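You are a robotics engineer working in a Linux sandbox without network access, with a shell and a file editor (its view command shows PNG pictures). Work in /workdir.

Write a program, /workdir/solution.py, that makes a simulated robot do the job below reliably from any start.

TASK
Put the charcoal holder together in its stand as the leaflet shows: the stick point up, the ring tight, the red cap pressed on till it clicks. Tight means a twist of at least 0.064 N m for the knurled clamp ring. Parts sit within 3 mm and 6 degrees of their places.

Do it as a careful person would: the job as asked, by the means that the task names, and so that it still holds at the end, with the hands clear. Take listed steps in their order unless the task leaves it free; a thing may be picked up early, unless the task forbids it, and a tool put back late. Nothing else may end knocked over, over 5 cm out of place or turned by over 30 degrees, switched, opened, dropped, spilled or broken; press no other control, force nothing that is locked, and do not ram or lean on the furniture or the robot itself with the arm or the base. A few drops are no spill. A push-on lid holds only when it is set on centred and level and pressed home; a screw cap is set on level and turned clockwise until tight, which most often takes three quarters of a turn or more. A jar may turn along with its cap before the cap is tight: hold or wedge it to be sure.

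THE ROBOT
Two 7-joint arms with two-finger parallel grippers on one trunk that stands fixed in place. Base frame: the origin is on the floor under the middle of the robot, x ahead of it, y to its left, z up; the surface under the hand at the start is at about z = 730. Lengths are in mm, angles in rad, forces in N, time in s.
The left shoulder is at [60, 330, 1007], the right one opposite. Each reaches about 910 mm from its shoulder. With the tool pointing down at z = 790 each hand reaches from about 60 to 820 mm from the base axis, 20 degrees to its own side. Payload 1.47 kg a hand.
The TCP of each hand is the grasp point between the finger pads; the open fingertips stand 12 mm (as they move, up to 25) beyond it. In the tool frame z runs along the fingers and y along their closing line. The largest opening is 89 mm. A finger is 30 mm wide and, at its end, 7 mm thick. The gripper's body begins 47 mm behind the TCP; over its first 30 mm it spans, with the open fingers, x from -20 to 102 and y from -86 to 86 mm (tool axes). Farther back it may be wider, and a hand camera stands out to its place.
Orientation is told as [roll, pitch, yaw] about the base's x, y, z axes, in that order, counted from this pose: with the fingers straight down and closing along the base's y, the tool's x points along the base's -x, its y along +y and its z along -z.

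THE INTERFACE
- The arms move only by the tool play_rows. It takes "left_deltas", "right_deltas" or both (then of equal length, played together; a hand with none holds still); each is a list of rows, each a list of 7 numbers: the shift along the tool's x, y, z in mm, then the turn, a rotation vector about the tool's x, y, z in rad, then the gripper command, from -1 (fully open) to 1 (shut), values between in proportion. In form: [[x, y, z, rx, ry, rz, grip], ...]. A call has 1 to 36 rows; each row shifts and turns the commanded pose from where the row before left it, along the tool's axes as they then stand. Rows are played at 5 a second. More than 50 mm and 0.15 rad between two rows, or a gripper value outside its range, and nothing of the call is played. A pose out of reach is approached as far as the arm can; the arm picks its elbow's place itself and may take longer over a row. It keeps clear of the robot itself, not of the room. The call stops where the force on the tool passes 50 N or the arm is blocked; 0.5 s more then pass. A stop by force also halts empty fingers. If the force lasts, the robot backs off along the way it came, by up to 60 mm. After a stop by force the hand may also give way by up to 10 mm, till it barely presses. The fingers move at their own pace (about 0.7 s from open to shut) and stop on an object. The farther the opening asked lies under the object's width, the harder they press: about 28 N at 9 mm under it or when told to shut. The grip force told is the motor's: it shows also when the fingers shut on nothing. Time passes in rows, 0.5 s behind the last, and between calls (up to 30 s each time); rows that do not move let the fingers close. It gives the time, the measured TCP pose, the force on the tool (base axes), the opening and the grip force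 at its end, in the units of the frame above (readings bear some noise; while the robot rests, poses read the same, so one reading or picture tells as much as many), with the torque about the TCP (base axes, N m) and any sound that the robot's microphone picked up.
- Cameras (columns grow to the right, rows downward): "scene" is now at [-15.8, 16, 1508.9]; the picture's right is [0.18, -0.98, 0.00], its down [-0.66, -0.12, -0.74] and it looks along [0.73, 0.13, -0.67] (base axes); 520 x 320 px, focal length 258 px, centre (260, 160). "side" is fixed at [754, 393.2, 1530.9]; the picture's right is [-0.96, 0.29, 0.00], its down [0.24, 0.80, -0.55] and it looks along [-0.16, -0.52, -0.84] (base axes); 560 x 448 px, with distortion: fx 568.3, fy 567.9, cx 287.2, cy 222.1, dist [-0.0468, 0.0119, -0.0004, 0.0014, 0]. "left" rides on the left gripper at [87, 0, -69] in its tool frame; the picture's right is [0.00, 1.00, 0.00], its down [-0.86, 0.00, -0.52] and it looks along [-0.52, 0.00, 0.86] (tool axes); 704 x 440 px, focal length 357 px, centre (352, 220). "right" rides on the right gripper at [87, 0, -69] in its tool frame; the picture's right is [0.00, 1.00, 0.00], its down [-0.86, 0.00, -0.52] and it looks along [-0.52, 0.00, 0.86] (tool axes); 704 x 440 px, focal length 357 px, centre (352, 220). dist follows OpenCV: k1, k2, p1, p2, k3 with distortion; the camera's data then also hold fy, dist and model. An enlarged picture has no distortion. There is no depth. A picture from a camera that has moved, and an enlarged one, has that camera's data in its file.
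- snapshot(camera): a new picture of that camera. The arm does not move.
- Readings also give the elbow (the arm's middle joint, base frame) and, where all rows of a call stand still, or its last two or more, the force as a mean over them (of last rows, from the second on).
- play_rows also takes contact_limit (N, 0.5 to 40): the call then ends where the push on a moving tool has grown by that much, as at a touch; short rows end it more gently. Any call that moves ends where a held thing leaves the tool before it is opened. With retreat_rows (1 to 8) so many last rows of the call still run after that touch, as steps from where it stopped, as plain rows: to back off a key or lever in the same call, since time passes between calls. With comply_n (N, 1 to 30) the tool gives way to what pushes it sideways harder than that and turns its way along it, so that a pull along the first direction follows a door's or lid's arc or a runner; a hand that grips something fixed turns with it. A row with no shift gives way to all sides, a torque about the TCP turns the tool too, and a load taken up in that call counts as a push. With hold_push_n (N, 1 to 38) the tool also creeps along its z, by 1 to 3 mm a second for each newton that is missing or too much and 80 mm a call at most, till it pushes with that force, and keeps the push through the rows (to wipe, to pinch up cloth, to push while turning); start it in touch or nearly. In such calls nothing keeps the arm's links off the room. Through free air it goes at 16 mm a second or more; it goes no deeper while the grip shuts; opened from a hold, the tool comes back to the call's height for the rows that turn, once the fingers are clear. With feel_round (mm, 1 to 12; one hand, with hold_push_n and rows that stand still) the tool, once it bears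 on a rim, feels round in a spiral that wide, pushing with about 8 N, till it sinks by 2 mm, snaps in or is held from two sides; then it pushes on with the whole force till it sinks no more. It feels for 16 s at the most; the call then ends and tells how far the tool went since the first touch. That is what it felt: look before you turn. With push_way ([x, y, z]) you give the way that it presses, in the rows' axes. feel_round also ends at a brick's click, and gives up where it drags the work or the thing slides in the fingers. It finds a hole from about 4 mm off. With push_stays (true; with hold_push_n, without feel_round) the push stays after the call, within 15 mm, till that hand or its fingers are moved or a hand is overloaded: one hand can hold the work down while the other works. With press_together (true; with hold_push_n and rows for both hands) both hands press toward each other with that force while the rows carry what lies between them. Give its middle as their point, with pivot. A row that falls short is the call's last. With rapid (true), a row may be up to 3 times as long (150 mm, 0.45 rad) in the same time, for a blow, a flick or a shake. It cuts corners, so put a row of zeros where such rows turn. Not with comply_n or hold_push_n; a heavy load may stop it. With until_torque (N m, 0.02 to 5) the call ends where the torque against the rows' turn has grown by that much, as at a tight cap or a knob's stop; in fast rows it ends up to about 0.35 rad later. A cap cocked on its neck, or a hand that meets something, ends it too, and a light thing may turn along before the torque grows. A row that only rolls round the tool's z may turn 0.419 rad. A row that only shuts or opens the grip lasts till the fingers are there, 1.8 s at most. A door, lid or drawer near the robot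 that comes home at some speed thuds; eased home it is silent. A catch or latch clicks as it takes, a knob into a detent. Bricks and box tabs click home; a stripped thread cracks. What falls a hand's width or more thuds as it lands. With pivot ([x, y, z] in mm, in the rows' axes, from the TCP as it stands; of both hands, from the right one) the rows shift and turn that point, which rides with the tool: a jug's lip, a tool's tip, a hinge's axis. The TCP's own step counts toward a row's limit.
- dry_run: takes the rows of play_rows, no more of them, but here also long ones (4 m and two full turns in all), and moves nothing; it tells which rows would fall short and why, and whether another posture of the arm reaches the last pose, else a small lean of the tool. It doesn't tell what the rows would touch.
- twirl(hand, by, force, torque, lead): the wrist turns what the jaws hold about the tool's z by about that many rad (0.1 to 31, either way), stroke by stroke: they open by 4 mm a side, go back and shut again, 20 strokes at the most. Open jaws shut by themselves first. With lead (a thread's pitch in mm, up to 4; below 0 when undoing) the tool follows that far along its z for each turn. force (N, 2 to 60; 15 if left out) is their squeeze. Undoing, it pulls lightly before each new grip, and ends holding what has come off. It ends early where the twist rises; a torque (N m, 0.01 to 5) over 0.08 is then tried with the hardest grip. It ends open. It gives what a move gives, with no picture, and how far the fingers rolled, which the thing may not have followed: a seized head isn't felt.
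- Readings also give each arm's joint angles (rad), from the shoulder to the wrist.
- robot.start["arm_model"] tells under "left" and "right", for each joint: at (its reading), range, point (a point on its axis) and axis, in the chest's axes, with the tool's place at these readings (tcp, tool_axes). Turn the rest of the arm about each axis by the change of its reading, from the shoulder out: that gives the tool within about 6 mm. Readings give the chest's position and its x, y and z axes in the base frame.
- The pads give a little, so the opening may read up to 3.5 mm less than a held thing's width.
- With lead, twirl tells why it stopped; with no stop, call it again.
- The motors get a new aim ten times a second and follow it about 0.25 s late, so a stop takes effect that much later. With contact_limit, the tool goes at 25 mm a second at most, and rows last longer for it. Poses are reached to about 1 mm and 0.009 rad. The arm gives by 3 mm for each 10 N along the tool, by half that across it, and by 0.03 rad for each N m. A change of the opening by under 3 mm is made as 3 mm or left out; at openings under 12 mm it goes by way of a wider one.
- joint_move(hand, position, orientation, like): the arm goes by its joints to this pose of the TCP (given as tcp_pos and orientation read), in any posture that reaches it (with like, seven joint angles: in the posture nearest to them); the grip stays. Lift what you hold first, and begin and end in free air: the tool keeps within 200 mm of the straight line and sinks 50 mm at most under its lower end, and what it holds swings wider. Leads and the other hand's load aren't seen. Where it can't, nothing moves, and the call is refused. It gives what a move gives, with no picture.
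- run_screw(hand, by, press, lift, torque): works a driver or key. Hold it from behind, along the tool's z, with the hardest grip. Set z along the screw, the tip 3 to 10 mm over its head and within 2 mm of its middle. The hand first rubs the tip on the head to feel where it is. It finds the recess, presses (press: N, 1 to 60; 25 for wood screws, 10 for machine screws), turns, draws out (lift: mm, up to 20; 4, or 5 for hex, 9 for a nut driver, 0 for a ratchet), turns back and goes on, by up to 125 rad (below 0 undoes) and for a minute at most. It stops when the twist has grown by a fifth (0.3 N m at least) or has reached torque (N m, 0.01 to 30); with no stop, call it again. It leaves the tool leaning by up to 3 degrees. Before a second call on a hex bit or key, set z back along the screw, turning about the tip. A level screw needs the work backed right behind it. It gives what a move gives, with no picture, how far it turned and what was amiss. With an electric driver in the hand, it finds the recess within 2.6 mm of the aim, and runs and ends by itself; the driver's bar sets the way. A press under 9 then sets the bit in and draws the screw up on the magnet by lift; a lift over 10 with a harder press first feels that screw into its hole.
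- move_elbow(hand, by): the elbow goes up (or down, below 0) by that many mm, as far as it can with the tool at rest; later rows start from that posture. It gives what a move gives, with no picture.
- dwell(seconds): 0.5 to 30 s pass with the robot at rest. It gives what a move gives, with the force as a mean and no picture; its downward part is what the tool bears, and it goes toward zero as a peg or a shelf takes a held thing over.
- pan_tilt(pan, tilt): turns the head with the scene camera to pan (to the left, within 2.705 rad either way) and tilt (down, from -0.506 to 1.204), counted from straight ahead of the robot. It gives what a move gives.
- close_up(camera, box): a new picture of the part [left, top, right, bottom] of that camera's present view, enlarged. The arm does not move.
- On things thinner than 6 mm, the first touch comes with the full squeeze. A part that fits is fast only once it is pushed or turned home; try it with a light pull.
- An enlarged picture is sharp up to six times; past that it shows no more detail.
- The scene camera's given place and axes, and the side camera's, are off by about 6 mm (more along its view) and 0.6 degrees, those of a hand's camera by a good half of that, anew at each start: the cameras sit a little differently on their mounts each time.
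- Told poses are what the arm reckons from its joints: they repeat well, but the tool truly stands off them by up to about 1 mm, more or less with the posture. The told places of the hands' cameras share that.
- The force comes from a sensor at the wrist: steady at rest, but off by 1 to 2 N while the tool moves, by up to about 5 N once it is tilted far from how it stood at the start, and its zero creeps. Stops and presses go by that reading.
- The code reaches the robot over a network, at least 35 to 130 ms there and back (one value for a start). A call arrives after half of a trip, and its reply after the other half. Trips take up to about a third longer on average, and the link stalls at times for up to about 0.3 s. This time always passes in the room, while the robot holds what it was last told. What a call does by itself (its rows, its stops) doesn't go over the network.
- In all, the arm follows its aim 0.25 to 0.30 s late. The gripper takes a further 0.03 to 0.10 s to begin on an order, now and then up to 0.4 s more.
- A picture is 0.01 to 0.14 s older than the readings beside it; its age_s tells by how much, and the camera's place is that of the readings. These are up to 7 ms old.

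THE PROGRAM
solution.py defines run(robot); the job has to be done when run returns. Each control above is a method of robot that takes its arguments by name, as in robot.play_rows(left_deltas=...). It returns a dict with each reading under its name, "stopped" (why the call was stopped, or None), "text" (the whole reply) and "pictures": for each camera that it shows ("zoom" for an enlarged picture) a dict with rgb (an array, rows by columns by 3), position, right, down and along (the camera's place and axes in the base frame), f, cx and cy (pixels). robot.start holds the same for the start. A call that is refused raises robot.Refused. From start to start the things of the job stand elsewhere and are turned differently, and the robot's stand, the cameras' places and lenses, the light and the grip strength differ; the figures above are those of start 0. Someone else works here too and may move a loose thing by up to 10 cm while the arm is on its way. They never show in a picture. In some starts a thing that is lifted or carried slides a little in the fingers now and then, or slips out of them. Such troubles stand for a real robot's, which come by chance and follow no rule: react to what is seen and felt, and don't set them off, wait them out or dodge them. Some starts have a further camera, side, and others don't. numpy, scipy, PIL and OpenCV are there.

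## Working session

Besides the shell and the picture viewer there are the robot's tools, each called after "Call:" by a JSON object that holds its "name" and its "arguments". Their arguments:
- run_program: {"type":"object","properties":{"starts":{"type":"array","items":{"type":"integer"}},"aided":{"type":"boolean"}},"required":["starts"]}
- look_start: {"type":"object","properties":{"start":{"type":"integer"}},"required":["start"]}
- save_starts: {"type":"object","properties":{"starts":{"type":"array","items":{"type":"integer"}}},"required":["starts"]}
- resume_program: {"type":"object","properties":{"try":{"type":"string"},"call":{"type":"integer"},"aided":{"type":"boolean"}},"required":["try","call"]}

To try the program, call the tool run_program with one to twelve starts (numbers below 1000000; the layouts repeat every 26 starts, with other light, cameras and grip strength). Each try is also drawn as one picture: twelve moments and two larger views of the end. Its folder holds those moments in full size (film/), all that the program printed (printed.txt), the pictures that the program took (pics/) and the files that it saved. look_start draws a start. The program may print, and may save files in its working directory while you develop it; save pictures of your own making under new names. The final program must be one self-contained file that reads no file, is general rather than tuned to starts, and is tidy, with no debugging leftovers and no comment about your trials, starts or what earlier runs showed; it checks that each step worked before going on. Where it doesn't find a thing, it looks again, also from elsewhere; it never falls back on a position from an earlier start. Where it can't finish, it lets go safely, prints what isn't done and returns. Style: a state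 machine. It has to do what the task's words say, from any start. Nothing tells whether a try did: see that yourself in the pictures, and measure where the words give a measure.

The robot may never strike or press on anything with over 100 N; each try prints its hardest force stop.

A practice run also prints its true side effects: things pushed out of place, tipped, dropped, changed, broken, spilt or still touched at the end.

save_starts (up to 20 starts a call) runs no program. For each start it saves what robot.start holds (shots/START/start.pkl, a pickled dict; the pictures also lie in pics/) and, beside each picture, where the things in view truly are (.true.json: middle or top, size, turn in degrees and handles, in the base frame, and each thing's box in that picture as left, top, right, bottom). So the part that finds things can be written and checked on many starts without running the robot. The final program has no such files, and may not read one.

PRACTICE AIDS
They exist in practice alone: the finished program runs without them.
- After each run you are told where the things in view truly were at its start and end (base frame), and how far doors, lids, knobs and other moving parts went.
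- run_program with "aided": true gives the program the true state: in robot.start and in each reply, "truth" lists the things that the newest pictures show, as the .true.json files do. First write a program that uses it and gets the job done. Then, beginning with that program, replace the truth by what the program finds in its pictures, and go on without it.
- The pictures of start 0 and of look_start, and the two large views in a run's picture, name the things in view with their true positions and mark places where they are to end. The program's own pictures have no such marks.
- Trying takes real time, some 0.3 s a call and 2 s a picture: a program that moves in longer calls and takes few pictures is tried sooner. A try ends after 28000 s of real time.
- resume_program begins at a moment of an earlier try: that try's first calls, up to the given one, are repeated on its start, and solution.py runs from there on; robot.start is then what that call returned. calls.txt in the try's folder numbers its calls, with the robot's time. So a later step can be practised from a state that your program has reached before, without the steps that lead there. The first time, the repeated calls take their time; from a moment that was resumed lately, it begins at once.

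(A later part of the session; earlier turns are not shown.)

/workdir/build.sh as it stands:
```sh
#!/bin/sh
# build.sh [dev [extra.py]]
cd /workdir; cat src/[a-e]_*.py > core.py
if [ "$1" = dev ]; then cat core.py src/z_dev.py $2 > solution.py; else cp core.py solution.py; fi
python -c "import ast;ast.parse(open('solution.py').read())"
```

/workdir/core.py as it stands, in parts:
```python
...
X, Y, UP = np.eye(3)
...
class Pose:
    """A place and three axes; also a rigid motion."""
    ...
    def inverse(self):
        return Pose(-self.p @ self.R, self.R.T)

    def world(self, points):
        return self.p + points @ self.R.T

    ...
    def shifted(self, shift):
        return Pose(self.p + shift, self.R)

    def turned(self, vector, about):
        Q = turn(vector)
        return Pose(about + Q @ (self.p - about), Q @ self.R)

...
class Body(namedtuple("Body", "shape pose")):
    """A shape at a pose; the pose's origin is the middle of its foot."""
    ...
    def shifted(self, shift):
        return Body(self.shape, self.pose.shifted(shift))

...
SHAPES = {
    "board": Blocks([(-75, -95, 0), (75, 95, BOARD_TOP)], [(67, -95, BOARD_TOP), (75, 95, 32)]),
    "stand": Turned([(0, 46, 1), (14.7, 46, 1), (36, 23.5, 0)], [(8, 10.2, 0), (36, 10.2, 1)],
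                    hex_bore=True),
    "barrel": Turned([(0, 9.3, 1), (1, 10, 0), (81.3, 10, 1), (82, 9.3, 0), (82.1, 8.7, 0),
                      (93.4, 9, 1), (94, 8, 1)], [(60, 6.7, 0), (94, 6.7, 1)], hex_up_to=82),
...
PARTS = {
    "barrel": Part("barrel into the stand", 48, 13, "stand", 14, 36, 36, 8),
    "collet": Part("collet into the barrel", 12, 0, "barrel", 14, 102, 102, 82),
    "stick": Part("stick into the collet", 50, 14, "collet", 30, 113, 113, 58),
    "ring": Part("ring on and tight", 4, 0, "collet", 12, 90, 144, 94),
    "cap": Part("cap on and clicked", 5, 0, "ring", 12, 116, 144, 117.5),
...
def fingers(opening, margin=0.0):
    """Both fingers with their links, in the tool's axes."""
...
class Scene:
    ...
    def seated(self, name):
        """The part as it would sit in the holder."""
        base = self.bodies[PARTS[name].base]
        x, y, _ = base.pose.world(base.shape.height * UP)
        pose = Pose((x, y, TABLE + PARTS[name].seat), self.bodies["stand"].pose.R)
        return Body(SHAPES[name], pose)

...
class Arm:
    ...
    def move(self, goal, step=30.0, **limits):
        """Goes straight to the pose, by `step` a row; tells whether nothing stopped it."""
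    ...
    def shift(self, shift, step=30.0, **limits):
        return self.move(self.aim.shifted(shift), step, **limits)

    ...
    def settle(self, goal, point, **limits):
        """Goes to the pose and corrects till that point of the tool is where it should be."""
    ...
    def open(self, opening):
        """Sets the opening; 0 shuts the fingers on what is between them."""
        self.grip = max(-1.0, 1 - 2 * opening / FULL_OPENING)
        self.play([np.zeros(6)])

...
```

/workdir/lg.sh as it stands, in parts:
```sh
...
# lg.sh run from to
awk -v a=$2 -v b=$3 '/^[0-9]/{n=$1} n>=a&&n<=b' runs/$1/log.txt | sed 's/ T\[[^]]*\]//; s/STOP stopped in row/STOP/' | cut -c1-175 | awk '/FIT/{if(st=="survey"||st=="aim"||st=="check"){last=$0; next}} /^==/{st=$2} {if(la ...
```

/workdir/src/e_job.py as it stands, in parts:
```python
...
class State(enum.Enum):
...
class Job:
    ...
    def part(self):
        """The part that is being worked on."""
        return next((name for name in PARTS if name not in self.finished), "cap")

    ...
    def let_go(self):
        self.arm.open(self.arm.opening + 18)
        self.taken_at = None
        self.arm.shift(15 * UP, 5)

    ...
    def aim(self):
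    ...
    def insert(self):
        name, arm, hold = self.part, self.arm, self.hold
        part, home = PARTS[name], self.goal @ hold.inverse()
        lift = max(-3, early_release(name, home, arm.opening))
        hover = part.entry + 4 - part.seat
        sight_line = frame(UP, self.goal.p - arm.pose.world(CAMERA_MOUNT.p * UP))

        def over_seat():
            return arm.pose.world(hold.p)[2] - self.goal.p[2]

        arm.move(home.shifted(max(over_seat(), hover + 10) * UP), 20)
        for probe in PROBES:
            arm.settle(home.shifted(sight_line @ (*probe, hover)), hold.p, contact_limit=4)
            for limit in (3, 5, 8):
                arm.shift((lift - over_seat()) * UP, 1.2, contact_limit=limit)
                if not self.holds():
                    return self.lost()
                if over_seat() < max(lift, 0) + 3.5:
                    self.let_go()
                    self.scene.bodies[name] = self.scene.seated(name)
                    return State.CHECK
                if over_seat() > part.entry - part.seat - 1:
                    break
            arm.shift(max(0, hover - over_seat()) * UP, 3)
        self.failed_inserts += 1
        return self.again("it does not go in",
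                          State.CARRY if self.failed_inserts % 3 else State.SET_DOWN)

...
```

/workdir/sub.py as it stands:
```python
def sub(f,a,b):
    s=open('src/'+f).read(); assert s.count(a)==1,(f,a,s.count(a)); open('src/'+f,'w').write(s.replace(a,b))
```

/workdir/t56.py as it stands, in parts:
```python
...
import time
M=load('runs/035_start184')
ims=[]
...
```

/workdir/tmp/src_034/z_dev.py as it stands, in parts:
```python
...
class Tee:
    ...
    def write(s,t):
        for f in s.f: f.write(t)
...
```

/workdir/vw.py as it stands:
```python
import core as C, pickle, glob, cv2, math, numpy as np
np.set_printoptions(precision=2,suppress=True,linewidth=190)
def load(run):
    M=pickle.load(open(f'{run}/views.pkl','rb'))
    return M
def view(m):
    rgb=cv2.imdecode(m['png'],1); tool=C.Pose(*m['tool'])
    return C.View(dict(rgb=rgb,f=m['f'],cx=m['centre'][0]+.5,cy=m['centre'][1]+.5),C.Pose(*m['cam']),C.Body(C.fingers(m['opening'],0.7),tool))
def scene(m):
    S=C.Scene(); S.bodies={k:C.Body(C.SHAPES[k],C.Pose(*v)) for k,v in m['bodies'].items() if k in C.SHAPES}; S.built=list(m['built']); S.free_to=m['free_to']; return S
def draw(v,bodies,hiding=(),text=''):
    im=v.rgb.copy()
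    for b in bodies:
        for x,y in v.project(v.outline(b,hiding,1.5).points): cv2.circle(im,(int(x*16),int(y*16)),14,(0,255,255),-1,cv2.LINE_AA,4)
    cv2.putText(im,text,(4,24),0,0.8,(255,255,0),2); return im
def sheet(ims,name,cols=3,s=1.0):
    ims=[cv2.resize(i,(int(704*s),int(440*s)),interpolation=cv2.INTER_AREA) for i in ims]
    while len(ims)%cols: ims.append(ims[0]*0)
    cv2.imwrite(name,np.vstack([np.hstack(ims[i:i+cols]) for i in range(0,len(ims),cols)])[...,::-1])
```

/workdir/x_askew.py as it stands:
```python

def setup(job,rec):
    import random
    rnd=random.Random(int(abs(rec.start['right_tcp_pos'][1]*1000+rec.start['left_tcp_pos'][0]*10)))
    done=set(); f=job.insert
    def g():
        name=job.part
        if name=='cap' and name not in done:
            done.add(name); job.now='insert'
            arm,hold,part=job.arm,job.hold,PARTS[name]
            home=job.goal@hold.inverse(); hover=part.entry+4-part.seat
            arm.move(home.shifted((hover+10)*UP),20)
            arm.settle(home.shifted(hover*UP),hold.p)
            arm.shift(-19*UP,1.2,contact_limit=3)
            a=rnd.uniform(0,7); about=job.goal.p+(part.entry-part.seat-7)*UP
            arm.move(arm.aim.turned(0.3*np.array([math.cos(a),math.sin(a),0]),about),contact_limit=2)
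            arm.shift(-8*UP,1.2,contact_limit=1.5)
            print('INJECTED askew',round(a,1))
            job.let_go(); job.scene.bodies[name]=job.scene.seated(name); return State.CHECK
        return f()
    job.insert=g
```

```bash
cd /workdir && python - <<'E'
from sub import sub
sub('e_job.py','''        hover = part.entry + 4 - part.seat
''','''        depth, release = part.entry - part.seat, max(lift, 0)
        hover, deep_stops = depth + 4, 0
''')
sub('e_job.py','''                if over_seat() < max(lift, 0) + 3.5:
                    self.let_go()
                    self.scene.bodies[name] = self.scene.seated(name)
                    return State.CHECK
                if over_seat() > part.entry - part.seat - 1:
                    break
''','''                if not release + 3.5 < over_seat() < depth - 1:
                    break
            # A part that twice stops just short of its seat may have slid in the fingers.
            deep_stops += over_seat() < release + (depth - release) / 3
            if over_seat() < release + 3.5 or deep_stops == 2:
                self.let_go()
                self.scene.bodies[name] = self.scene.seated(name)
                return State.CHECK
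''')
from vw import *
M=load('runs/035_start184'); m=[m for m in M if m['n']==597][0]
B={k:(v[0].tolist(),v[1].tolist()) for k,v in m['bodies'].items()}
open('x_resume.py','w').write(f'''

def setup(job,rec):
    B={B!r}
    S=job.scene
    def prepare(f=job.prepare):
        job.arm=job.arms[1]; job.arm.grip=0.1; job.arm.shift(200*UP)
        f(); S.bodies.update({{k:Body(SHAPES[k],Pose(p,np.array(R))) for k,(p,R) in B.items()}})
        S.built=['barrel','collet','stick','ring']; job.finished=list(S.built); S.free_to={m['free_to']}
        job.hold=Pose(); return State.CHECK
    job.prepare=prepare
''')
open('x_slide.py','w').write('''

def setup(job,rec):
    import random
    rnd=random.Random(int(abs(rec.start['right_tcp_pos'][1]*1000+rec.start['left_tcp_pos'][0]*10)))
    f=job.aim
    def g():
        r=f()
        if r is State.INSERT:
            d=rnd.uniform(3,7); job.hold=job.hold@Pose(d*UP); print('INJECTED slide',job.part,round(d,1))
        return r
    job.aim=g
''')
E
./build.sh dev x_resume.py
```

```text
(no output)
```

Call:
{"name": "resume_program", "arguments": {"try": "035_start184", "call": 590, "aided": true}}

```text
start 184: the program ran to its end; ended at 1139 s after 12 calls; force stops 0; side effects: none; picture: runs/037_start184/film.png
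truly, at the start (base frame, mm): iron holder stand middle [651.0, 110.0, 748.0], turned -88.0 degrees; walnut holder barrel middle [680.0, -140.0, 782.0], turned -90.0 degrees; brass collet middle [615.0, -45.0, 763.0], turned -90.0 degrees; thick charcoal stick middle [680.0, -75.0, 777.0], turned -90.0 degrees; knurled clamp ring middle [615.0, -115.0, 764.0], turned -90.0 degrees; red point cap middle [680.0, -15.0, 767.0], turned -90.0 degrees; holder parts board middle [655.0, -80.0, 746.0], turned -90.0 degrees
truly, at the end (base frame, mm): iron holder stand middle [651.0, 110.0, 748.0], turned -88.0 degrees; walnut holder barrel middle [651.0, 110.0, 785.0], turned -28.0 degrees; brass collet middle [650.0, 110.0, 827.0], turned -74.0 degrees; thick charcoal stick middle [651.0, 110.0, 831.0], turned -61.0 degrees; knurled clamp ring middle [591.0, -131.0, 764.0], turned -101.0 degrees; red point cap middle [695.0, -324.0, 741.0], turned 125.0 degrees; leaflet middle [896.0, 76.0, 863.0], turned -92.0 degrees; holder parts board middle [659.0, -79.0, 746.0], turned -87.0 degrees
Traceback (most recent call last):
  File "solution.py", line 1670, in run
    with contextlib.redirect_stdout(Tee(sys.stdout,rec.log)): job.run()
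                                                              ~~~~~~~^^
  File "solution.py", line 1133, in run
    state = getattr(self, state.name.lower())()
  File "solution.py", line 1664, in wrap
    job.now=n; print('==',n,job.part,job.arm.side,round(time.time()-t0),file=rec.log); r=f()
                                                                                         ~^^
  File "solution.py", line 1533, in check
    views = self.views_of(guess)
  File "solution.py", line 1284, in views_of
    views.append(arm.zoom(np.vstack([body.skin, top + 15 * UP]), 6))
                 ~~~~~~~~^^^^^^^^^^^^^^^^^^^^^^^^^^^^^^^^^^^^^^^^^^
  File "solution.py", line 904, in zoom
    wide = self.view(self.link.robot.start["pictures"][self.side])
                     ~~~~~~~~~~~~~~~~~~~~~~~~~~~~~~~~~^^^^^^^^^^^
KeyError: 'right'
real 11 calls 12 sim 1138.6
```

```bash
cd /workdir && grep -n "deep_stops" src/e_job.py && cat > x_slide.py <<'E'

def setup(job,rec):
    import random
    rnd=random.Random(int(abs(rec.start['right_tcp_pos'][1]*1000+rec.start['left_tcp_pos'][0]*10)))
    done=set(); f=job.insert
    def g():
        name=job.part
        if name=='cap' and name not in done:
            done.add(name); job.now='insert'
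            arm,hold,part=job.arm,job.hold,PARTS[name]
            home=job.goal@hold.inverse(); hover=part.entry+4-part.seat
            arm.move(home.shifted((hover+10)*UP),20)
            arm.settle(home.shifted(hover*UP),hold.p)
            arm.shift(-18*UP,1.2,contact_limit=3)
            a=rnd.uniform(0,7); d=np.array([math.cos(a),math.sin(a),0])
            arm.move(arm.aim.turned(0.12*np.cross(UP,d),arm.aim.world(hold.p)).shifted(2.5*d),contact_limit=2)
            arm.shift(-12*UP,1.2,contact_limit=1.5)
            print('INJECTED askew',round(a,1))
            job.let_go(); job.scene.bodies[name]=job.scene.seated(name); return State.CHECK
        d=rnd.uniform(3,7); job.hold=job.hold@Pose(d*UP); print('INJECTED slide',name,round(d,1))
        return f()
    job.insert=g
E
./build.sh dev x_slide.py
```

```text
421:        hover, deep_stops = depth + 4, 0
437:            deep_stops += over_seat() < release + (depth - release) / 3
438:            if over_seat() < release + 3.5 or deep_stops == 2:
```

Call:
{"name": "run_program", "arguments": {"starts": [214,215,216,217], "aided": true}}

```text
start 214: the program ran to its end; ended at 411 s after 260 calls; force stops 0; side effects: none; picture: runs/038_start214/film.png
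truly, at the start (base frame, mm): iron holder stand middle [585.0, 58.0, 748.0], turned -81.0 degrees; walnut holder barrel middle [630.0, -190.0, 782.0], turned -90.0 degrees; brass collet middle [565.0, -95.0, 763.0], turned -90.0 degrees; thick charcoal stick middle [630.0, -125.0, 777.0], turned -90.0 degrees; knurled clamp ring middle [565.0, -165.0, 764.0], turned -90.0 degrees; red point cap middle [630.0, -65.0, 767.0], turned -90.0 degrees; holder parts board middle [605.0, -130.0, 746.0], turned -90.0 degrees
truly, at the end (base frame, mm): iron holder stand middle [585.0, 58.0, 748.0], turned -81.0 degrees; walnut holder barrel middle [585.0, 58.0, 785.0], turned -81.0 degrees; brass collet middle [585.0, 58.0, 827.0], turned -64.0 degrees; thick charcoal stick middle [585.0, 58.0, 831.0], turned -85.0 degrees; knurled clamp ring middle [585.0, 58.0, 838.0], turned -71.0 degrees; red point cap middle [585.0, 58.0, 866.0], turned -120.0 degrees; holder parts board middle [605.0, -130.0, 746.0], turned -90.0 degrees
INJECTED slide barrel 3.5
INJECTED slide collet 7.0
INJECTED slide stick 3.4
INJECTED slide ring 6.6
INJECTED askew 5.0
Done: the holder is put together, the ring tight, the cap clicked on.
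real 420 calls 260 sim 411.1

start 215: the program ran to its end; ended at 440 s after 279 calls; force stops 0; side effects: none; picture: runs/038_start215/film.png
truly, at the start (base frame, mm): iron holder stand middle [678.0, 48.0, 748.0], turned -90.0 degrees; walnut holder barrel middle [730.0, -190.0, 782.0], turned -90.0 degrees; brass collet middle [665.0, -95.0, 763.0], turned -90.0 degrees; thick charcoal stick middle [730.0, -125.0, 777.0], turned -90.0 degrees; knurled clamp ring middle [665.0, -165.0, 764.0], turned -90.0 degrees; red point cap middle [730.0, -65.0, 767.0], turned -90.0 degrees; holder parts board middle [705.0, -130.0, 746.0], turned -90.0 degrees
truly, at the end (base frame, mm): iron holder stand middle [678.0, 48.0, 748.0], turned -90.0 degrees; walnut holder barrel middle [678.0, 48.0, 785.0], turned -90.0 degrees; brass collet middle [678.0, 48.0, 827.0], turned -82.0 degrees; thick charcoal stick middle [678.0, 48.0, 831.0], turned -90.0 degrees; knurled clamp ring middle [678.0, 48.0, 838.0], turned -80.0 degrees; red point cap middle [678.0, 48.0, 866.0], turned -81.0 degrees; holder parts board middle [705.0, -130.0, 746.0], turned -90.0 degrees
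INJECTED slide barrel 3.7
INJECTED slide collet 6.0
INJECTED slide stick 4.2
INJECTED slide ring 5.8
INJECTED askew 2.4
Done: the holder is put together, the ring tight, the cap clicked on.
real 428 calls 279 sim 439.6

start 216: the program ran to its end; ended at 531 s after 346 calls; force stops 0; side effects: none; picture: runs/038_start216/film.png
truly, at the start (base frame, mm): iron holder stand middle [690.0, 21.0, 748.0], turned -88.0 degrees; walnut holder barrel middle [730.0, -240.0, 782.0], turned -90.0 degrees; brass collet middle [665.0, -145.0, 763.0], turned -90.0 degrees; thick charcoal stick middle [730.0, -175.0, 777.0], turned -90.0 degrees; knurled clamp ring middle [665.0, -215.0, 764.0], turned -90.0 degrees; red point cap middle [730.0, -115.0, 767.0], turned -90.0 degrees; holder parts board middle [705.0, -180.0, 746.0], turned -90.0 degrees
truly, at the end (base frame, mm): iron holder stand middle [690.0, 21.0, 748.0], turned -89.0 degrees; walnut holder barrel middle [690.0, 21.0, 785.0], turned -89.0 degrees; brass collet middle [690.0, 21.0, 827.0], turned -88.0 degrees; thick charcoal stick middle [690.0, 21.0, 831.0], turned -84.0 degrees; knurled clamp ring middle [690.0, 21.0, 838.0], turned -79.0 degrees; red point cap middle [690.0, 21.0, 866.0], turned -84.0 degrees; holder parts board middle [705.0, -180.0, 746.0], turned -90.0 degrees
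INJECTED slide barrel 4.5
barrel: it does not go in
INJECTED slide barrel 5.2
INJECTED slide collet 6.1
INJECTED slide stick 6.1
INJECTED slide ring 3.4
INJECTED askew 1.9
Done: the holder is put together, the ring tight, the cap clicked on.
real 560 calls 346 sim 531.3

start 217: the program ran to its end; ended at 753 s after 514 calls; force stops 0; side effects: none; picture: runs/038_start217/film.png
truly, at the start (base frame, mm): iron holder stand middle [705.0, 223.0, 748.0], turned -111.0 degrees; walnut holder barrel middle [730.0, -40.0, 782.0], turned -90.0 degrees; brass collet middle [665.0, 55.0, 763.0], turned -90.0 degrees; thick charcoal stick middle [730.0, 25.0, 777.0], turned -90.0 degrees; knurled clamp ring middle [665.0, -15.0, 764.0], turned -90.0 degrees; red point cap middle [730.0, 85.0, 767.0], turned -90.0 degrees; holder parts board middle [705.0, 20.0, 746.0], turned -90.0 degrees
truly, at the end (base frame, mm): iron holder stand middle [705.0, 223.0, 748.0], turned -111.0 degrees; walnut holder barrel middle [705.0, 223.0, 785.0], turned 9.0 degrees; brass collet middle [705.0, 223.0, 827.0], turned -81.0 degrees; thick charcoal stick middle [705.0, 223.0, 831.0], turned -76.0 degrees; knurled clamp ring middle [705.0, 223.0, 838.0], turned -61.0 degrees; red point cap middle [705.0, 223.0, 866.0], turned -84.0 degrees
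INJECTED slide barrel 3.7
barrel: it does not go in
INJECTED slide barrel 6.8
barrel: it does not go in
INJECTED slide barrel 6.3
barrel: it does not go in
INJECTED slide barrel 5.8
INJECTED slide collet 5.6
INJECTED slide stick 6.6
INJECTED slide ring 4.1
INJECTED askew 2.0
Done: the holder is put together, the ring tight, the cap clicked on.
real 829 calls 514 sim 752.8
```

```bash
cd /workdir && for r in 216 217; do awk '/== aim barrel/{f++} f==1{print} f==2&&/FIT stand/{print;exit}' runs/038_start$r/log.txt | sed 's/ T\[[^]]*\]//; s/STOP stopped in row/STOP/; s/ q\[[^]]*\]//' | grep -v dwell | cut -c1-140 | awk '/FIT barrel/{if(c++>0)next} {print}' | head -48; echo; done
```

```text
== aim barrel right 42
30 close_up camera=right box=[203, 243, 518, 440]
   FIT barrel q=0.75 moved=[-0.3 -0.6 -0.4] mid=[663.  -21.2 832.2] tilt=0.3 err=[ 0.  -0.2  0.2] true_tilt=0
31 close_up camera=right box=[228, 119, 482, 278]
   FIT stand q=0.92 moved=[-0.   0.3  0. ] mid=[690.   21.8 748. ] tilt=0.0 err=[-0.   0.8  0. ] true_tilt=0
INJECTED slide barrel 4.5
== insert barrel right 46
32 play_rows right_deltas=3 -> [689.8, 21.5, 861.8] F[-0.5, 0.7, -0.1] w20.0/27.7 t46.3
33 play_rows right_deltas=2 contact_limit=4 -> [689.5, 21.0, 841.9] F[0.0, 0.3, 0.5] w20.0/27.7 t47.8
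34 play_rows right_deltas=1 -> [689.6, 22.0, 843.2] F[0.0, 0.3, -0.2] w20.0/28.2 t48.6
35 play_rows right_deltas=1 -> [689.4, 20.9, 841.8] F[-0.1, 0.6, 0.3] w20.0/28.5 t49.5
36 play_rows right_deltas=1 -> [689.5, 22.2, 843.2] F[-0.1, 0.6, 0.1] w20.0/27.7 t50.4
37 play_rows right_deltas=1 -> [689.6, 22.0, 842.9] F[-0.4, 0.3, 1.1] w20.0/27.7 t51.3
38 play_rows right_deltas=30 contact_limit=3 -> [689.1, 21.0, 840.7] F[-0.1, 0.2, -0.2] w20.0/28.1 t52.7 STOP 4 (right hand): the force on t
39 play_rows right_deltas=1 -> [689.4, 22.2, 843.7] F[-0.1, 1.3, -0.1] w20.0/28.1 t53.7
40 play_rows right_deltas=1 contact_limit=4 -> [690.5, 23.8, 843.9] F[0.1, 0.9, -0.2] w20.0/28.1 t54.6
41 play_rows right_deltas=1 -> [690.4, 22.7, 843.5] F[0.0, 1.5, 1.3] w20.0/27.9 t55.5
42 play_rows right_deltas=1 -> [690.3, 22.3, 843.4] F[0.5, 2.3, 4.4] w20.0/28.2 t56.4
43 play_rows right_deltas=1 -> [690.4, 22.3, 843.4] F[-1.3, 1.2, 8.4] w20.0/27.8 t57.3
44 play_rows right_deltas=1 -> [690.3, 22.6, 843.5] F[-0.8, 1.9, 11.6] w20.0/28.1 t58.2
45 play_rows right_deltas=34 contact_limit=3 -> [689.0, 22.2, 842.7] F[-0.5, 1.4, -0.6] w20.0/28.2 t59.4 STOP 3 (right hand): the force on t
46 play_rows right_deltas=1 -> [688.8, 21.5, 843.0] F[0.0, 0.9, -0.4] w20.0/28.2 t60.3
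47 play_rows right_deltas=1 contact_limit=4 -> [688.5, 19.8, 843.3] F[0.2, 1.2, 0.3] w20.0/28.4 t61.2
48 play_rows right_deltas=1 -> [688.8, 20.0, 842.9] F[0.4, 1.2, 1.0] w20.0/28.0 t62.1
49 play_rows right_deltas=1 -> [689.1, 20.8, 842.1] F[0.6, 0.9, 0.9] w20.0/27.8 t62.9
50 play_rows right_deltas=1 -> [689.2, 20.7, 842.1] F[0.4, 0.7, 0.3] w20.0/27.4 t63.8
51 play_rows right_deltas=29 contact_limit=3 -> [689.8, 20.7, 815.6] F[0.2, 1.2, 0.6] w20.0/27.8 t69.8 STOP 27 (right hand): the force on th
52 play_rows right_deltas=7 contact_limit=5 -> [689.8, 20.8, 815.6] F[0.0, 1.1, 0.8] w20.0/27.4 t71.4 STOP 5 (right hand): the force on the 
53 play_rows right_deltas=7 contact_limit=8 -> [689.9, 20.8, 815.6] F[0.0, 1.2, 0.7] w20.0/27.9 t73.5 STOP 7 (right hand): the force on the 
54 play_rows right_deltas=9 -> [689.6, 20.9, 842.1] F[-0.4, 1.1, -0.2] w20.0/28.1 t76.0
55 play_rows right_deltas=1 contact_limit=4 -> [688.7, 22.2, 842.9] F[0.2, -0.3, 0.6] w20.0/27.7 t77.0
56 play_rows right_deltas=1 -> [688.5, 22.3, 843.0] F[0.6, -0.7, 1.1] w20.0/28.2 t77.9
57 play_rows right_deltas=1 -> [688.7, 22.4, 843.0] F[-0.8, -1.9, 3.5] w20.0/27.8 t78.8
58 play_rows right_deltas=1 -> [688.5, 22.4, 842.9] F[0.0, -1.6, 3.2] w20.0/28.6 t79.6
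59 play_rows right_deltas=1 -> [688.5, 22.4, 842.9] F[0.0, -1.6, 3.0] w20.0/27.9 t80.5
60 play_rows right_deltas=32 contact_limit=3 -> [688.4, 22.3, 842.6] F[0.5, -1.1, 1.3] w20.0/27.7 t81.9 STOP 4 (right hand): the force on th
61 play_rows right_deltas=1 -> [688.6, 22.2, 842.7] F[1.2, -0.9, 0.6] w20.0/27.9 t82.8
62 play_rows right_deltas=1 contact_limit=4 -> [689.2, 21.6, 843.0] F[-1.4, -2.2, 2.0] w20.0/27.8 t83.7
63 play_rows right_deltas=1 -> [690.5, 21.4, 842.6] F[-1.8, -0.8, 1.8] w20.0/27.5 t84.6
64 play_rows right_deltas=1 -> [691.0, 20.9, 842.0] F[-3.6, 1.1, 3.0] w20.0/27.5 t85.5
65 play_rows right_deltas=29 contact_limit=3 -> [691.3, 20.8, 842.0] F[-1.4, 2.1, 0.5] w20.0/28.2 t86.8 STOP 4 (right hand): the force on th
66 play_rows right_deltas=1 -> [691.4, 20.6, 842.1] F[-3.8, 2.2, 1.3] w20.0/27.7 t87.7
67 play_rows right_deltas=1 contact_limit=4 -> [691.4, 21.4, 843.1] F[-4.0, -0.6, 1.3] w20.0/27.9 t88.6
68 play_rows right_deltas=1 -> [692.0, 23.5, 843.4] F[-3.0, -1.6, 2.7] w20.0/27.4 t89.5
69 play_rows right_deltas=1 -> [691.0, 25.3, 842.9] F[-2.4, -2.2, 4.0] w20.0/28.4 t90.4
70 play_rows right_deltas=1 -> [690.9, 25.3, 842.8] F[-1.5, -2.4, 5.8] w20.0/27.7 t91.2
71 play_rows right_deltas=1 -> [690.6, 23.4, 836.4] F[2.1, -0.8, 0.8] w20.0/28.2 t92.1
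72 play_rows right_deltas=21 contact_limit=3 -> [690.5, 23.2, 834.3] F[-0.3, 1.1, 0.4] w20.0/28.3 t93.6 STOP 4 (right hand): the force on th

== aim barrel left 42
29 close_up camera=left box=[218, 258, 479, 422]
   FIT barrel q=0.76 moved=[-0.1  0.  -0.3] mid=[655.2 211.7 832.9] tilt=0.2 err=[ 0.2 -0.3 -0.1] true_tilt=0
30 close_up camera=left box=[233, 128, 469, 275]
   FIT stand q=0.96 moved=[0.9 1.5 0. ] mid=[705.6 222.8 748. ] tilt=0.0 err=[ 0.6 -0.2  0. ] true_tilt=0
INJECTED slide barrel 3.7
== insert barrel left 45
31 play_rows left_deltas=4 -> [705.5, 223.0, 863.8] F[-0.1, 0.0, -0.1] w20.1/27.8 t44.0
32 play_rows left_deltas=2 contact_limit=4 -> [705.5, 223.0, 843.2] F[0.1, -0.1, 0.1] w20.1/28.3 t45.4
33 play_rows left_deltas=1 -> [705.5, 222.8, 843.4] F[0.1, -0.1, -0.1] w20.1/28.1 t46.3
34 play_rows left_deltas=30 contact_limit=3 -> [705.6, 222.8, 840.6] F[0.0, -0.1, -0.3] w20.1/28.4 t47.8 STOP 5 (left hand): the force on th
35 play_rows left_deltas=1 -> [705.7, 223.1, 843.7] F[0.1, 0.0, -0.1] w20.1/28.4 t48.6
36 play_rows left_deltas=1 contact_limit=4 -> [706.8, 222.5, 843.7] F[0.1, 0.0, -0.5] w20.1/27.8 t49.5
37 play_rows left_deltas=1 -> [706.5, 224.0, 843.5] F[0.1, 0.0, -0.3] w20.1/27.8 t50.4
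38 play_rows left_deltas=1 -> [706.4, 223.7, 843.2] F[0.1, -0.1, -0.3] w20.1/28.0 t51.2
39 play_rows left_deltas=1 -> [707.2, 223.2, 842.7] F[-0.1, -0.3, -0.6] w20.1/27.5 t52.1
40 play_rows left_deltas=1 -> [707.1, 223.4, 843.1] F[0.0, -0.1, -0.3] w20.1/28.1 t52.9
41 play_rows left_deltas=29 contact_limit=3 -> [706.8, 223.4, 842.2] F[-0.3, -0.3, -0.1] w20.1/28.3 t54.2 STOP 3 (left hand): the force on t
42 play_rows left_deltas=1 -> [706.9, 223.7, 843.2] F[0.0, -0.2, -0.3] w20.1/28.0 t55.0
43 play_rows left_deltas=1 contact_limit=4 -> [704.1, 222.9, 843.6] F[0.3, -0.3, -0.7] w20.1/28.1 t55.9
44 play_rows left_deltas=1 -> [704.2, 222.7, 843.5] F[0.2, -0.1, -0.3] w20.1/27.7 t56.7
45 play_rows left_deltas=1 -> [704.2, 221.7, 843.6] F[0.1, -0.1, -0.3] w20.1/28.2 t57.6
46 play_rows left_deltas=1 -> [704.2, 222.8, 843.3] F[0.0, -0.1, -0.4] w20.1/28.6 t58.5
47 play_rows left_deltas=1 -> [703.0, 222.3, 843.8] F[0.0, -0.1, -0.4] w20.1/28.0 t59.4
48 play_rows left_deltas=30 contact_limit=3 -> [704.0, 222.7, 838.6] F[1.3, -0.2, -0.7] w20.1/28.2 t61.1 STOP 6 (left hand): the force on th
49 play_rows left_deltas=2 -> [703.9, 222.5, 843.6] F[0.1, -0.2, -0.3] w20.1/27.7 t62.1
50 play_rows left_deltas=1 contact_limit=4 -> [704.7, 223.4, 843.7] F[0.3, 0.0, -0.3] w20.1/28.3 t63.0
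51 play_rows left_deltas=1 -> [705.3, 224.8, 843.4] F[0.2, -0.1, -0.3] w20.1/27.4 t63.9
52 play_rows left_deltas=1 -> [705.3, 224.7, 843.6] F[0.1, 0.0, -0.4] w20.1/28.3 t64.7
53 play_rows left_deltas=1 -> [705.4, 223.6, 843.5] F[0.1, -0.1, -0.3] w20.1/28.2 t65.6
54 play_rows left_deltas=1 -> [705.3, 224.9, 843.6] F[0.0, -0.2, -0.5] w20.1/27.7 t66.4
55 play_rows left_deltas=30 contact_limit=3 -> [704.7, 223.4, 840.0] F[0.1, -0.8, -0.5] w20.1/28.2 t68.1 STOP 5 (left hand): the force on th
56 play_rows left_deltas=2 -> [705.3, 224.7, 844.1] F[0.1, 0.0, -0.4] w20.1/27.8 t69.1
57 play_rows left_deltas=1 contact_limit=4 -> [706.6, 222.5, 843.8] F[0.0, 0.0, -0.4] w20.1/27.0 t70.0
58 play_rows left_deltas=1 -> [706.5, 222.6, 843.9] F[0.0, -0.1, -0.5] w20.1/28.0 t70.8
59 play_rows left_deltas=1 -> [704.3, 220.5, 842.8] F[0.3, 0.0, -0.3] w20.1/27.0 t71.7
60 play_rows left_deltas=1 -> [705.6, 220.8, 843.0] F[0.2, -0.1, -0.3] w20.1/27.7 t72.5
61 play_rows left_deltas=1 -> [705.5, 220.7, 842.9] F[0.2, 0.0, -0.3] w20.1/28.3 t73.4
62 play_rows left_deltas=29 contact_limit=3 -> [705.8, 220.8, 842.3] F[0.0, -0.1, -0.1] w20.1/28.4 t74.7 STOP 4 (left hand): the force on th
63 play_rows left_deltas=1 -> [706.1, 221.0, 843.5] F[0.3, 0.0, -0.6] w20.1/28.1 t75.6
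64 play_rows left_deltas=1 contact_limit=4 -> [708.0, 223.9, 843.4] F[0.1, -0.2, -0.6] w20.1/27.6 t76.4
65 play_rows left_deltas=1 -> [708.4, 224.0, 843.5] F[0.1, -0.3, -0.3] w20.1/27.7 t77.3
66 play_rows left_deltas=1 -> [707.4, 222.5, 843.5] F[0.1, -0.1, -0.4] w20.1/27.4 t78.1
67 play_rows left_deltas=1 -> [707.3, 224.0, 843.4] F[0.1, -0.2, -0.4] w20.1/28.1 t79.0
68 play_rows left_deltas=1 -> [707.3, 223.8, 843.4] F[0.1, -0.1, -0.5] w20.1/27.7 t79.8
69 play_rows left_deltas=30 contact_limit=3 -> [707.3, 223.8, 842.5] F[0.2, 0.0, 0.4] w20.1/27.5 t81.3 STOP 4 (left hand): the force on the 
70 play_rows left_deltas=1 -> [707.4, 223.9, 843.6] F[0.1, -0.1, -0.3] w20.1/27.6 t82.1
71 play_rows left_deltas=1 contact_limit=4 -> [703.7, 222.3, 843.9] F[0.3, 0.0, -0.4] w20.1/27.6 t83.0
```

```bash
cd /workdir && python - <<'E'
from sub import sub
sub('e_job.py','hover, deep_stops = depth + 4, 0','hover, deep_stops = depth + 7, 0')
sub('e_job.py','''                if not release + 3.5 < over_seat() < depth - 1:
''','''                if over_seat() < release + 3.5 or (limit > 3 and over_seat() > depth - 1):
''')
s=open('x_slide.py').read()
a=s.index("            arm.move(arm.aim.turned(0.12"); b=s.index("            print('INJECTED askew'")
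s=s[:a]+'''            P=job.goal.turned(0.34*np.cross(UP,d),job.goal.p).shifted(-2*d+6*UP)
            arm.move(P@hold.inverse(),2,contact_limit=3)
            arm.shift(-4*UP,1.2,contact_limit=1.5)
'''+s[b:]
open('x_slide.py','w').write(s)
E
sed -n 416,448p src/e_job.py; ./build.sh dev x_slide.py
```

```text
    def insert(self):
        name, arm, hold = self.part, self.arm, self.hold
        part, home = PARTS[name], self.goal @ hold.inverse()
        lift = max(-3, early_release(name, home, arm.opening))
        depth, release = part.entry - part.seat, max(lift, 0)
        hover, deep_stops = depth + 7, 0
        sight_line = frame(UP, self.goal.p - arm.pose.world(CAMERA_MOUNT.p * UP))

        def over_seat():
            return arm.pose.world(hold.p)[2] - self.goal.p[2]

        arm.move(home.shifted(max(over_seat(), hover + 10) * UP), 20)
        for probe in PROBES:
            arm.settle(home.shifted(sight_line @ (*probe, hover)), hold.p, contact_limit=4)
            for limit in (3, 5, 8):
                arm.shift((lift - over_seat()) * UP, 1.2, contact_limit=limit)
                if not self.holds():
                    return self.lost()
                if over_seat() < release + 3.5 or (limit > 3 and over_seat() > depth - 1):
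                    break
            # A part that twice stops just short of its seat may have slid in the fingers.
            deep_stops += over_seat() < release + (depth - release) / 3
            if over_seat() < release + 3.5 or deep_stops == 2:
                self.let_go()
                self.scene.bodies[name] = self.scene.seated(name)
                return State.CHECK
            arm.shift(max(0, hover - over_seat()) * UP, 3)
        self.failed_inserts += 1
        return self.again("it does not go in",
                          State.CARRY if self.failed_inserts % 3 else State.SET_DOWN)

    def check(self):
        scene, name = self.scene, self.part
```

Call:
{"name": "run_program", "arguments": {"starts": [216,217,218,219], "aided": true}}

```text
start 216: the program ran to its end; ended at 484 s after 291 calls; force stops 0; side effects: none; picture: runs/039_start216/film.png
truly, at the start (base frame, mm): iron holder stand middle [690.0, 21.0, 748.0], turned -88.0 degrees; walnut holder barrel middle [730.0, -240.0, 782.0], turned -90.0 degrees; brass collet middle [665.0, -145.0, 763.0], turned -90.0 degrees; thick charcoal stick middle [730.0, -175.0, 777.0], turned -90.0 degrees; knurled clamp ring middle [665.0, -215.0, 764.0], turned -90.0 degrees; red point cap middle [730.0, -115.0, 767.0], turned -90.0 degrees; holder parts board middle [705.0, -180.0, 746.0], turned -90.0 degrees
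truly, at the end (base frame, mm): iron holder stand middle [690.0, 21.0, 748.0], turned -88.0 degrees; walnut holder barrel middle [690.0, 21.0, 785.0], turned -88.0 degrees; brass collet middle [690.0, 21.0, 827.0], turned -88.0 degrees; thick charcoal stick middle [690.0, 21.0, 831.0], turned -69.0 degrees; knurled clamp ring middle [690.0, 21.0, 838.0], turned -76.0 degrees; red point cap middle [690.0, 21.0, 866.0], turned -72.0 degrees; holder parts board middle [705.0, -180.0, 746.0], turned -90.0 degrees
INJECTED slide barrel 4.5
INJECTED slide collet 5.2
INJECTED slide stick 6.1
INJECTED slide ring 6.1
INJECTED askew 0.7
Done: the holder is put together, the ring tight, the cap clicked on.
real 505 calls 291 sim 483.8

start 217: the program ran to its end; ended at 434 s after 261 calls; force stops 0; side effects: none; picture: runs/039_start217/film.png
truly, at the start (base frame, mm): iron holder stand middle [705.0, 223.0, 748.0], turned -111.0 degrees; walnut holder barrel middle [730.0, -40.0, 782.0], turned -90.0 degrees; brass collet middle [665.0, 55.0, 763.0], turned -90.0 degrees; thick charcoal stick middle [730.0, 25.0, 777.0], turned -90.0 degrees; knurled clamp ring middle [665.0, -15.0, 764.0], turned -90.0 degrees; red point cap middle [730.0, 85.0, 767.0], turned -90.0 degrees; holder parts board middle [705.0, 20.0, 746.0], turned -90.0 degrees
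truly, at the end (base frame, mm): iron holder stand middle [705.0, 223.0, 748.0], turned -111.0 degrees; walnut holder barrel middle [705.0, 223.0, 785.0], turned -111.0 degrees; brass collet middle [706.0, 223.0, 827.0], turned -82.0 degrees; thick charcoal stick middle [706.0, 223.0, 831.0], turned -68.0 degrees; knurled clamp ring middle [705.0, 223.0, 838.0], turned -62.0 degrees; red point cap middle [705.0, 223.0, 866.0], turned -77.0 degrees
INJECTED slide barrel 3.7
INJECTED slide collet 6.8
INJECTED slide stick 6.3
INJECTED slide ring 5.8
INJECTED askew 4.5
Done: the holder is put together, the ring tight, the cap clicked on.
real 463 calls 261 sim 433.8

start 218: the program ran to its end; ended at 460 s after 283 calls; force stops 0; side effects: none; picture: runs/039_start218/film.png
truly, at the start (base frame, mm): iron holder stand middle [700.0, 179.0, 748.0], turned -94.0 degrees; walnut holder barrel middle [730.0, -90.0, 782.0], turned -90.0 degrees; brass collet middle [665.0, 5.0, 763.0], turned -90.0 degrees; thick charcoal stick middle [730.0, -25.0, 777.0], turned -90.0 degrees; knurled clamp ring middle [665.0, -65.0, 764.0], turned -90.0 degrees; red point cap middle [730.0, 35.0, 767.0], turned -90.0 degrees; holder parts board middle [705.0, -30.0, 746.0], turned -90.0 degrees
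truly, at the end (base frame, mm): iron holder stand middle [700.0, 179.0, 748.0], turned -94.0 degrees; walnut holder barrel middle [700.0, 179.0, 785.0], turned -34.0 degrees; brass collet middle [700.0, 179.0, 827.0], turned -88.0 degrees; thick charcoal stick middle [700.0, 180.0, 831.0], turned -80.0 degrees; knurled clamp ring middle [700.0, 179.0, 838.0], turned -64.0 degrees; red point cap middle [700.0, 179.0, 866.0], turned -73.0 degrees
INJECTED slide barrel 4.2
INJECTED slide collet 6.4
INJECTED slide stick 4.2
INJECTED slide ring 3.9
INJECTED askew 0.5
Done: the holder is put together, the ring tight, the cap clicked on.
real 497 calls 283 sim 460.4

start 219: the program ran to its end; ended at 462 s after 293 calls; force stops 0; side effects: none; picture: runs/039_start219/film.png
truly, at the start (base frame, mm): iron holder stand middle [695.0, 77.0, 748.0], turned -102.0 degrees; walnut holder barrel middle [730.0, -190.0, 782.0], turned -90.0 degrees; brass collet middle [665.0, -95.0, 763.0], turned -90.0 degrees; thick charcoal stick middle [730.0, -125.0, 777.0], turned -90.0 degrees; knurled clamp ring middle [665.0, -165.0, 764.0], turned -90.0 degrees; red point cap middle [730.0, -65.0, 767.0], turned -90.0 degrees; holder parts board middle [705.0, -130.0, 746.0], turned -90.0 degrees
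truly, at the end (base frame, mm): iron holder stand middle [695.0, 77.0, 748.0], turned -103.0 degrees; walnut holder barrel middle [695.0, 77.0, 785.0], turned -43.0 degrees; brass collet middle [696.0, 77.0, 827.0], turned -68.0 degrees; thick charcoal stick middle [695.0, 77.0, 831.0], turned -88.0 degrees; knurled clamp ring middle [695.0, 77.0, 838.0], turned -76.0 degrees; red point cap middle [695.0, 77.0, 866.0], turned -89.0 degrees; holder parts board middle [705.0, -130.0, 746.0], turned -90.0 degrees
INJECTED slide barrel 6.8
INJECTED slide collet 4.8
INJECTED slide stick 3.1
INJECTED slide ring 3.2
INJECTED askew 2.7
Done: the holder is put together, the ring tight, the cap clicked on.
real 494 calls 293 sim 461.9
```

```bash
cd /workdir && for r in 216 217 218 219; do awk '/INJECTED askew/{f=1} f&&/FIT cap|^==/{print}' runs/039_start$r/log.txt | cut -c1-130 | head -8; echo; done; ./build.sh; python -m pyflakes solution.py 2>&1 | head; awk 'length>100{print FILENAME": "FNR}' solution.py; python - <<'E'
import re,ast
s=open('/workdir/solution.py').read()
t=ast.parse(s)
names=set()
for n in ast.walk(t):
    if isinstance(n,(ast.FunctionDef,ast.ClassDef)): names.add(n.name)
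for n in t.body:
    if isinstance(n,ast.Assign):
        for x in ast.walk(n.targets[0]):
            if isinstance(x,ast.Name): names.add(x.id)
for n in ast.walk(t):
    if isinstance(n,ast.Attribute) and isinstance(n.ctx,ast.Store): names.add(n.attr)
print('used once:',[n for n in names if len(re.findall(r'\b'+n+r'\b',s))<2])
print([ (m.start(),s[m.start()-40:m.end()]) for m in re.finditer(r'(?<!\n\n)\n# -----',s)])
E
grep -n "#" solution.py | cut -c1-130
```

```text
== check cap left 445
   FIT cap q=0.76 moved=[-0.3 -0.6 -6. ] mid=[689.9  21.  867.5] tilt=0.1 err=[-0.1 -0.   0.5] true_tilt=0
== press cap left 451
   FIT cap q=0.86 moved=[ 0.3 -0.2  0. ] mid=[690.2  20.8 867.5] tilt=0.1 err=[ 0.2 -0.2  0.5] true_tilt=0
== check cap left 495
   FIT cap q=0.71 moved=[ 0.3  0.3 -8.1] mid=[690.5  21.1 865.4] tilt=0.1 err=[ 0.5  0.1 -0.6] true_tilt=0
== clear cap left 503

== check cap left 419
   FIT cap q=0.71 moved=[ 0.5 -0.1 -7.1] mid=[705.5 222.4 866.4] tilt=0.2 err=[ 0.5  0.4 -0.6] true_tilt=0
== press cap left 427
   FIT cap q=0.82 moved=[-0.1 -0.2  0. ] mid=[705.4 222.2 866.4] tilt=0.2 err=[ 0.4  0.2 -0.6] true_tilt=0
== check cap left 453
   FIT cap q=0.78 moved=[ 0.2  0.4 -7.9] mid=[705.6 222.6 865.6] tilt=0.1 err=[ 0.6 -0.4 -0.4] true_tilt=0
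== clear cap left 461

== check cap left 448
   FIT cap q=0.58 moved=[-0.  -0.1 -6.3] mid=[700.  178.8 867.2] tilt=0.3 err=[ 0.  -0.2  0.2] true_tilt=0
   FIT cap q=0.41 moved=[ 8.6 -4.4 -7.5] mid=[703.5 177.1 865. ] tilt=18.2 err=[ 3.5 -1.9 -2. ] true_tilt=0
   FIT cap q=0.47 moved=[ 0.1  0.4 -0.1] mid=[703.5 177.3 864.9] tilt=18.0 err=[ 3.5 -1.7 -2.1] true_tilt=0
== press cap left 455
   FIT cap q=0.69 moved=[ 0.1 -0.1  0. ] mid=[700.2 178.8 867.2] tilt=0.3 err=[ 0.2 -0.2  0.2] true_tilt=0
== check cap left 488
   FIT cap q=0.78 moved=[-0.1  0.4 -7.7] mid=[700.1 179.1 865.8] tilt=0.2 err=[ 0.1  0.1 -0.2] true_tilt=0

== check cap left 436
   FIT cap q=0.66 moved=[ 0.4 -0.6 -6.5] mid=[695.9  76.1 867. ] tilt=0.2 err=[-0.1  0.1  0. ] true_tilt=0
== press cap left 443
   FIT cap q=0.79 moved=[ 0.2 -0.   0. ] mid=[696.1  76.1 867. ] tilt=0.2 err=[0.1 0.1 0. ] true_tilt=0
== check cap left 485
   FIT cap q=0.79 moved=[-0.2  0.6 -7.8] mid=[695.8  76.7 865.7] tilt=0.2 err=[ 0.8 -0.3 -0.3] true_tilt=0
== clear cap left 493

python3.13: No module named pyflakes
used once: ['prepare', 'carry', 'survey', 'grasp', 'approach', '__matmul__', 'check', 'set_down', 'insert', 'tighten']
[]
22:# ------------------------------------------------------------------------------------ geometry
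92:# -------------------------------------------------------------------------------------- shapes
241:# grip: the fingers' lowest point, over the part's foot; sunk: its depth in the board's hole;
242:# base: the thing whose axis it is aimed at; slide: how far it may slide home by its own weight.
243:# Over the table: mouth, the height that the fingers keep above; entry, where the part's foot
244:# begins to go in or on; seat, where its foot comes to rest.
255:# --------------------------------------------------------------------------------- the gripper
261:# Outline of a fully open finger in the tool's axes, as the hand camera sees it.
283:# -------------------------------------------------------------------------------------- seeing
285:# A pixel's red over green, blue over green and brightness (logarithms), each against the
286:# table's, which takes the light's and the camera's cast out; and how rough it is round there.
503:# ----------------------------------------------------------------------------------- the scene
713:# ------------------------------------------------------------------------------------ the arms
914:# ------------------------------------------------------------------------------------ planning
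916:# on_part: the tool's pose in the part's axes.
1084:# --------------------------------------------------------------------------- the state machine
1087:    PREPARE = enum.auto()    # measure where the hand cameras sit
1088:    SURVEY = enum.auto()     # find the things from high up
1089:    APPROACH = enum.auto()   # come down over the next part, looking at it on the way
1090:    GRASP = enum.auto()      # take it and lift it
1091:    CARRY = enum.auto()      # bring it before the holder
1092:    SET_DOWN = enum.auto()   # lay it on the free table, if it cannot go in as it is held
1093:    AIM = enum.auto()        # measure it in the fingers, and the place that it goes to
1094:    INSERT = enum.auto()     # feel it into place and let go
1095:    CHECK = enum.auto()      # see that it sits as it should
1096:    TIGHTEN = enum.auto()    # screw the ring tight
1097:    PRESS = enum.auto()      # press the cap till it clicks
1098:    CLEAR = enum.auto()      # put down what is held, and take the hands away
1142:    # ---- helpers
1333:    # ---- states
1519:            # A part that twice stops just short of its seat may have slid in the fingers.
1539:        lowest = -3 if name == "collet" else -5    # the barrel's thread looks like a sunk collet
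```

```bash
cd /workdir && cp -r src tmp/src_039 && cp solution.py tmp/solution_039.py && grep -c "truth\|open(\"\|pickle" solution.py
```

```text
0
```

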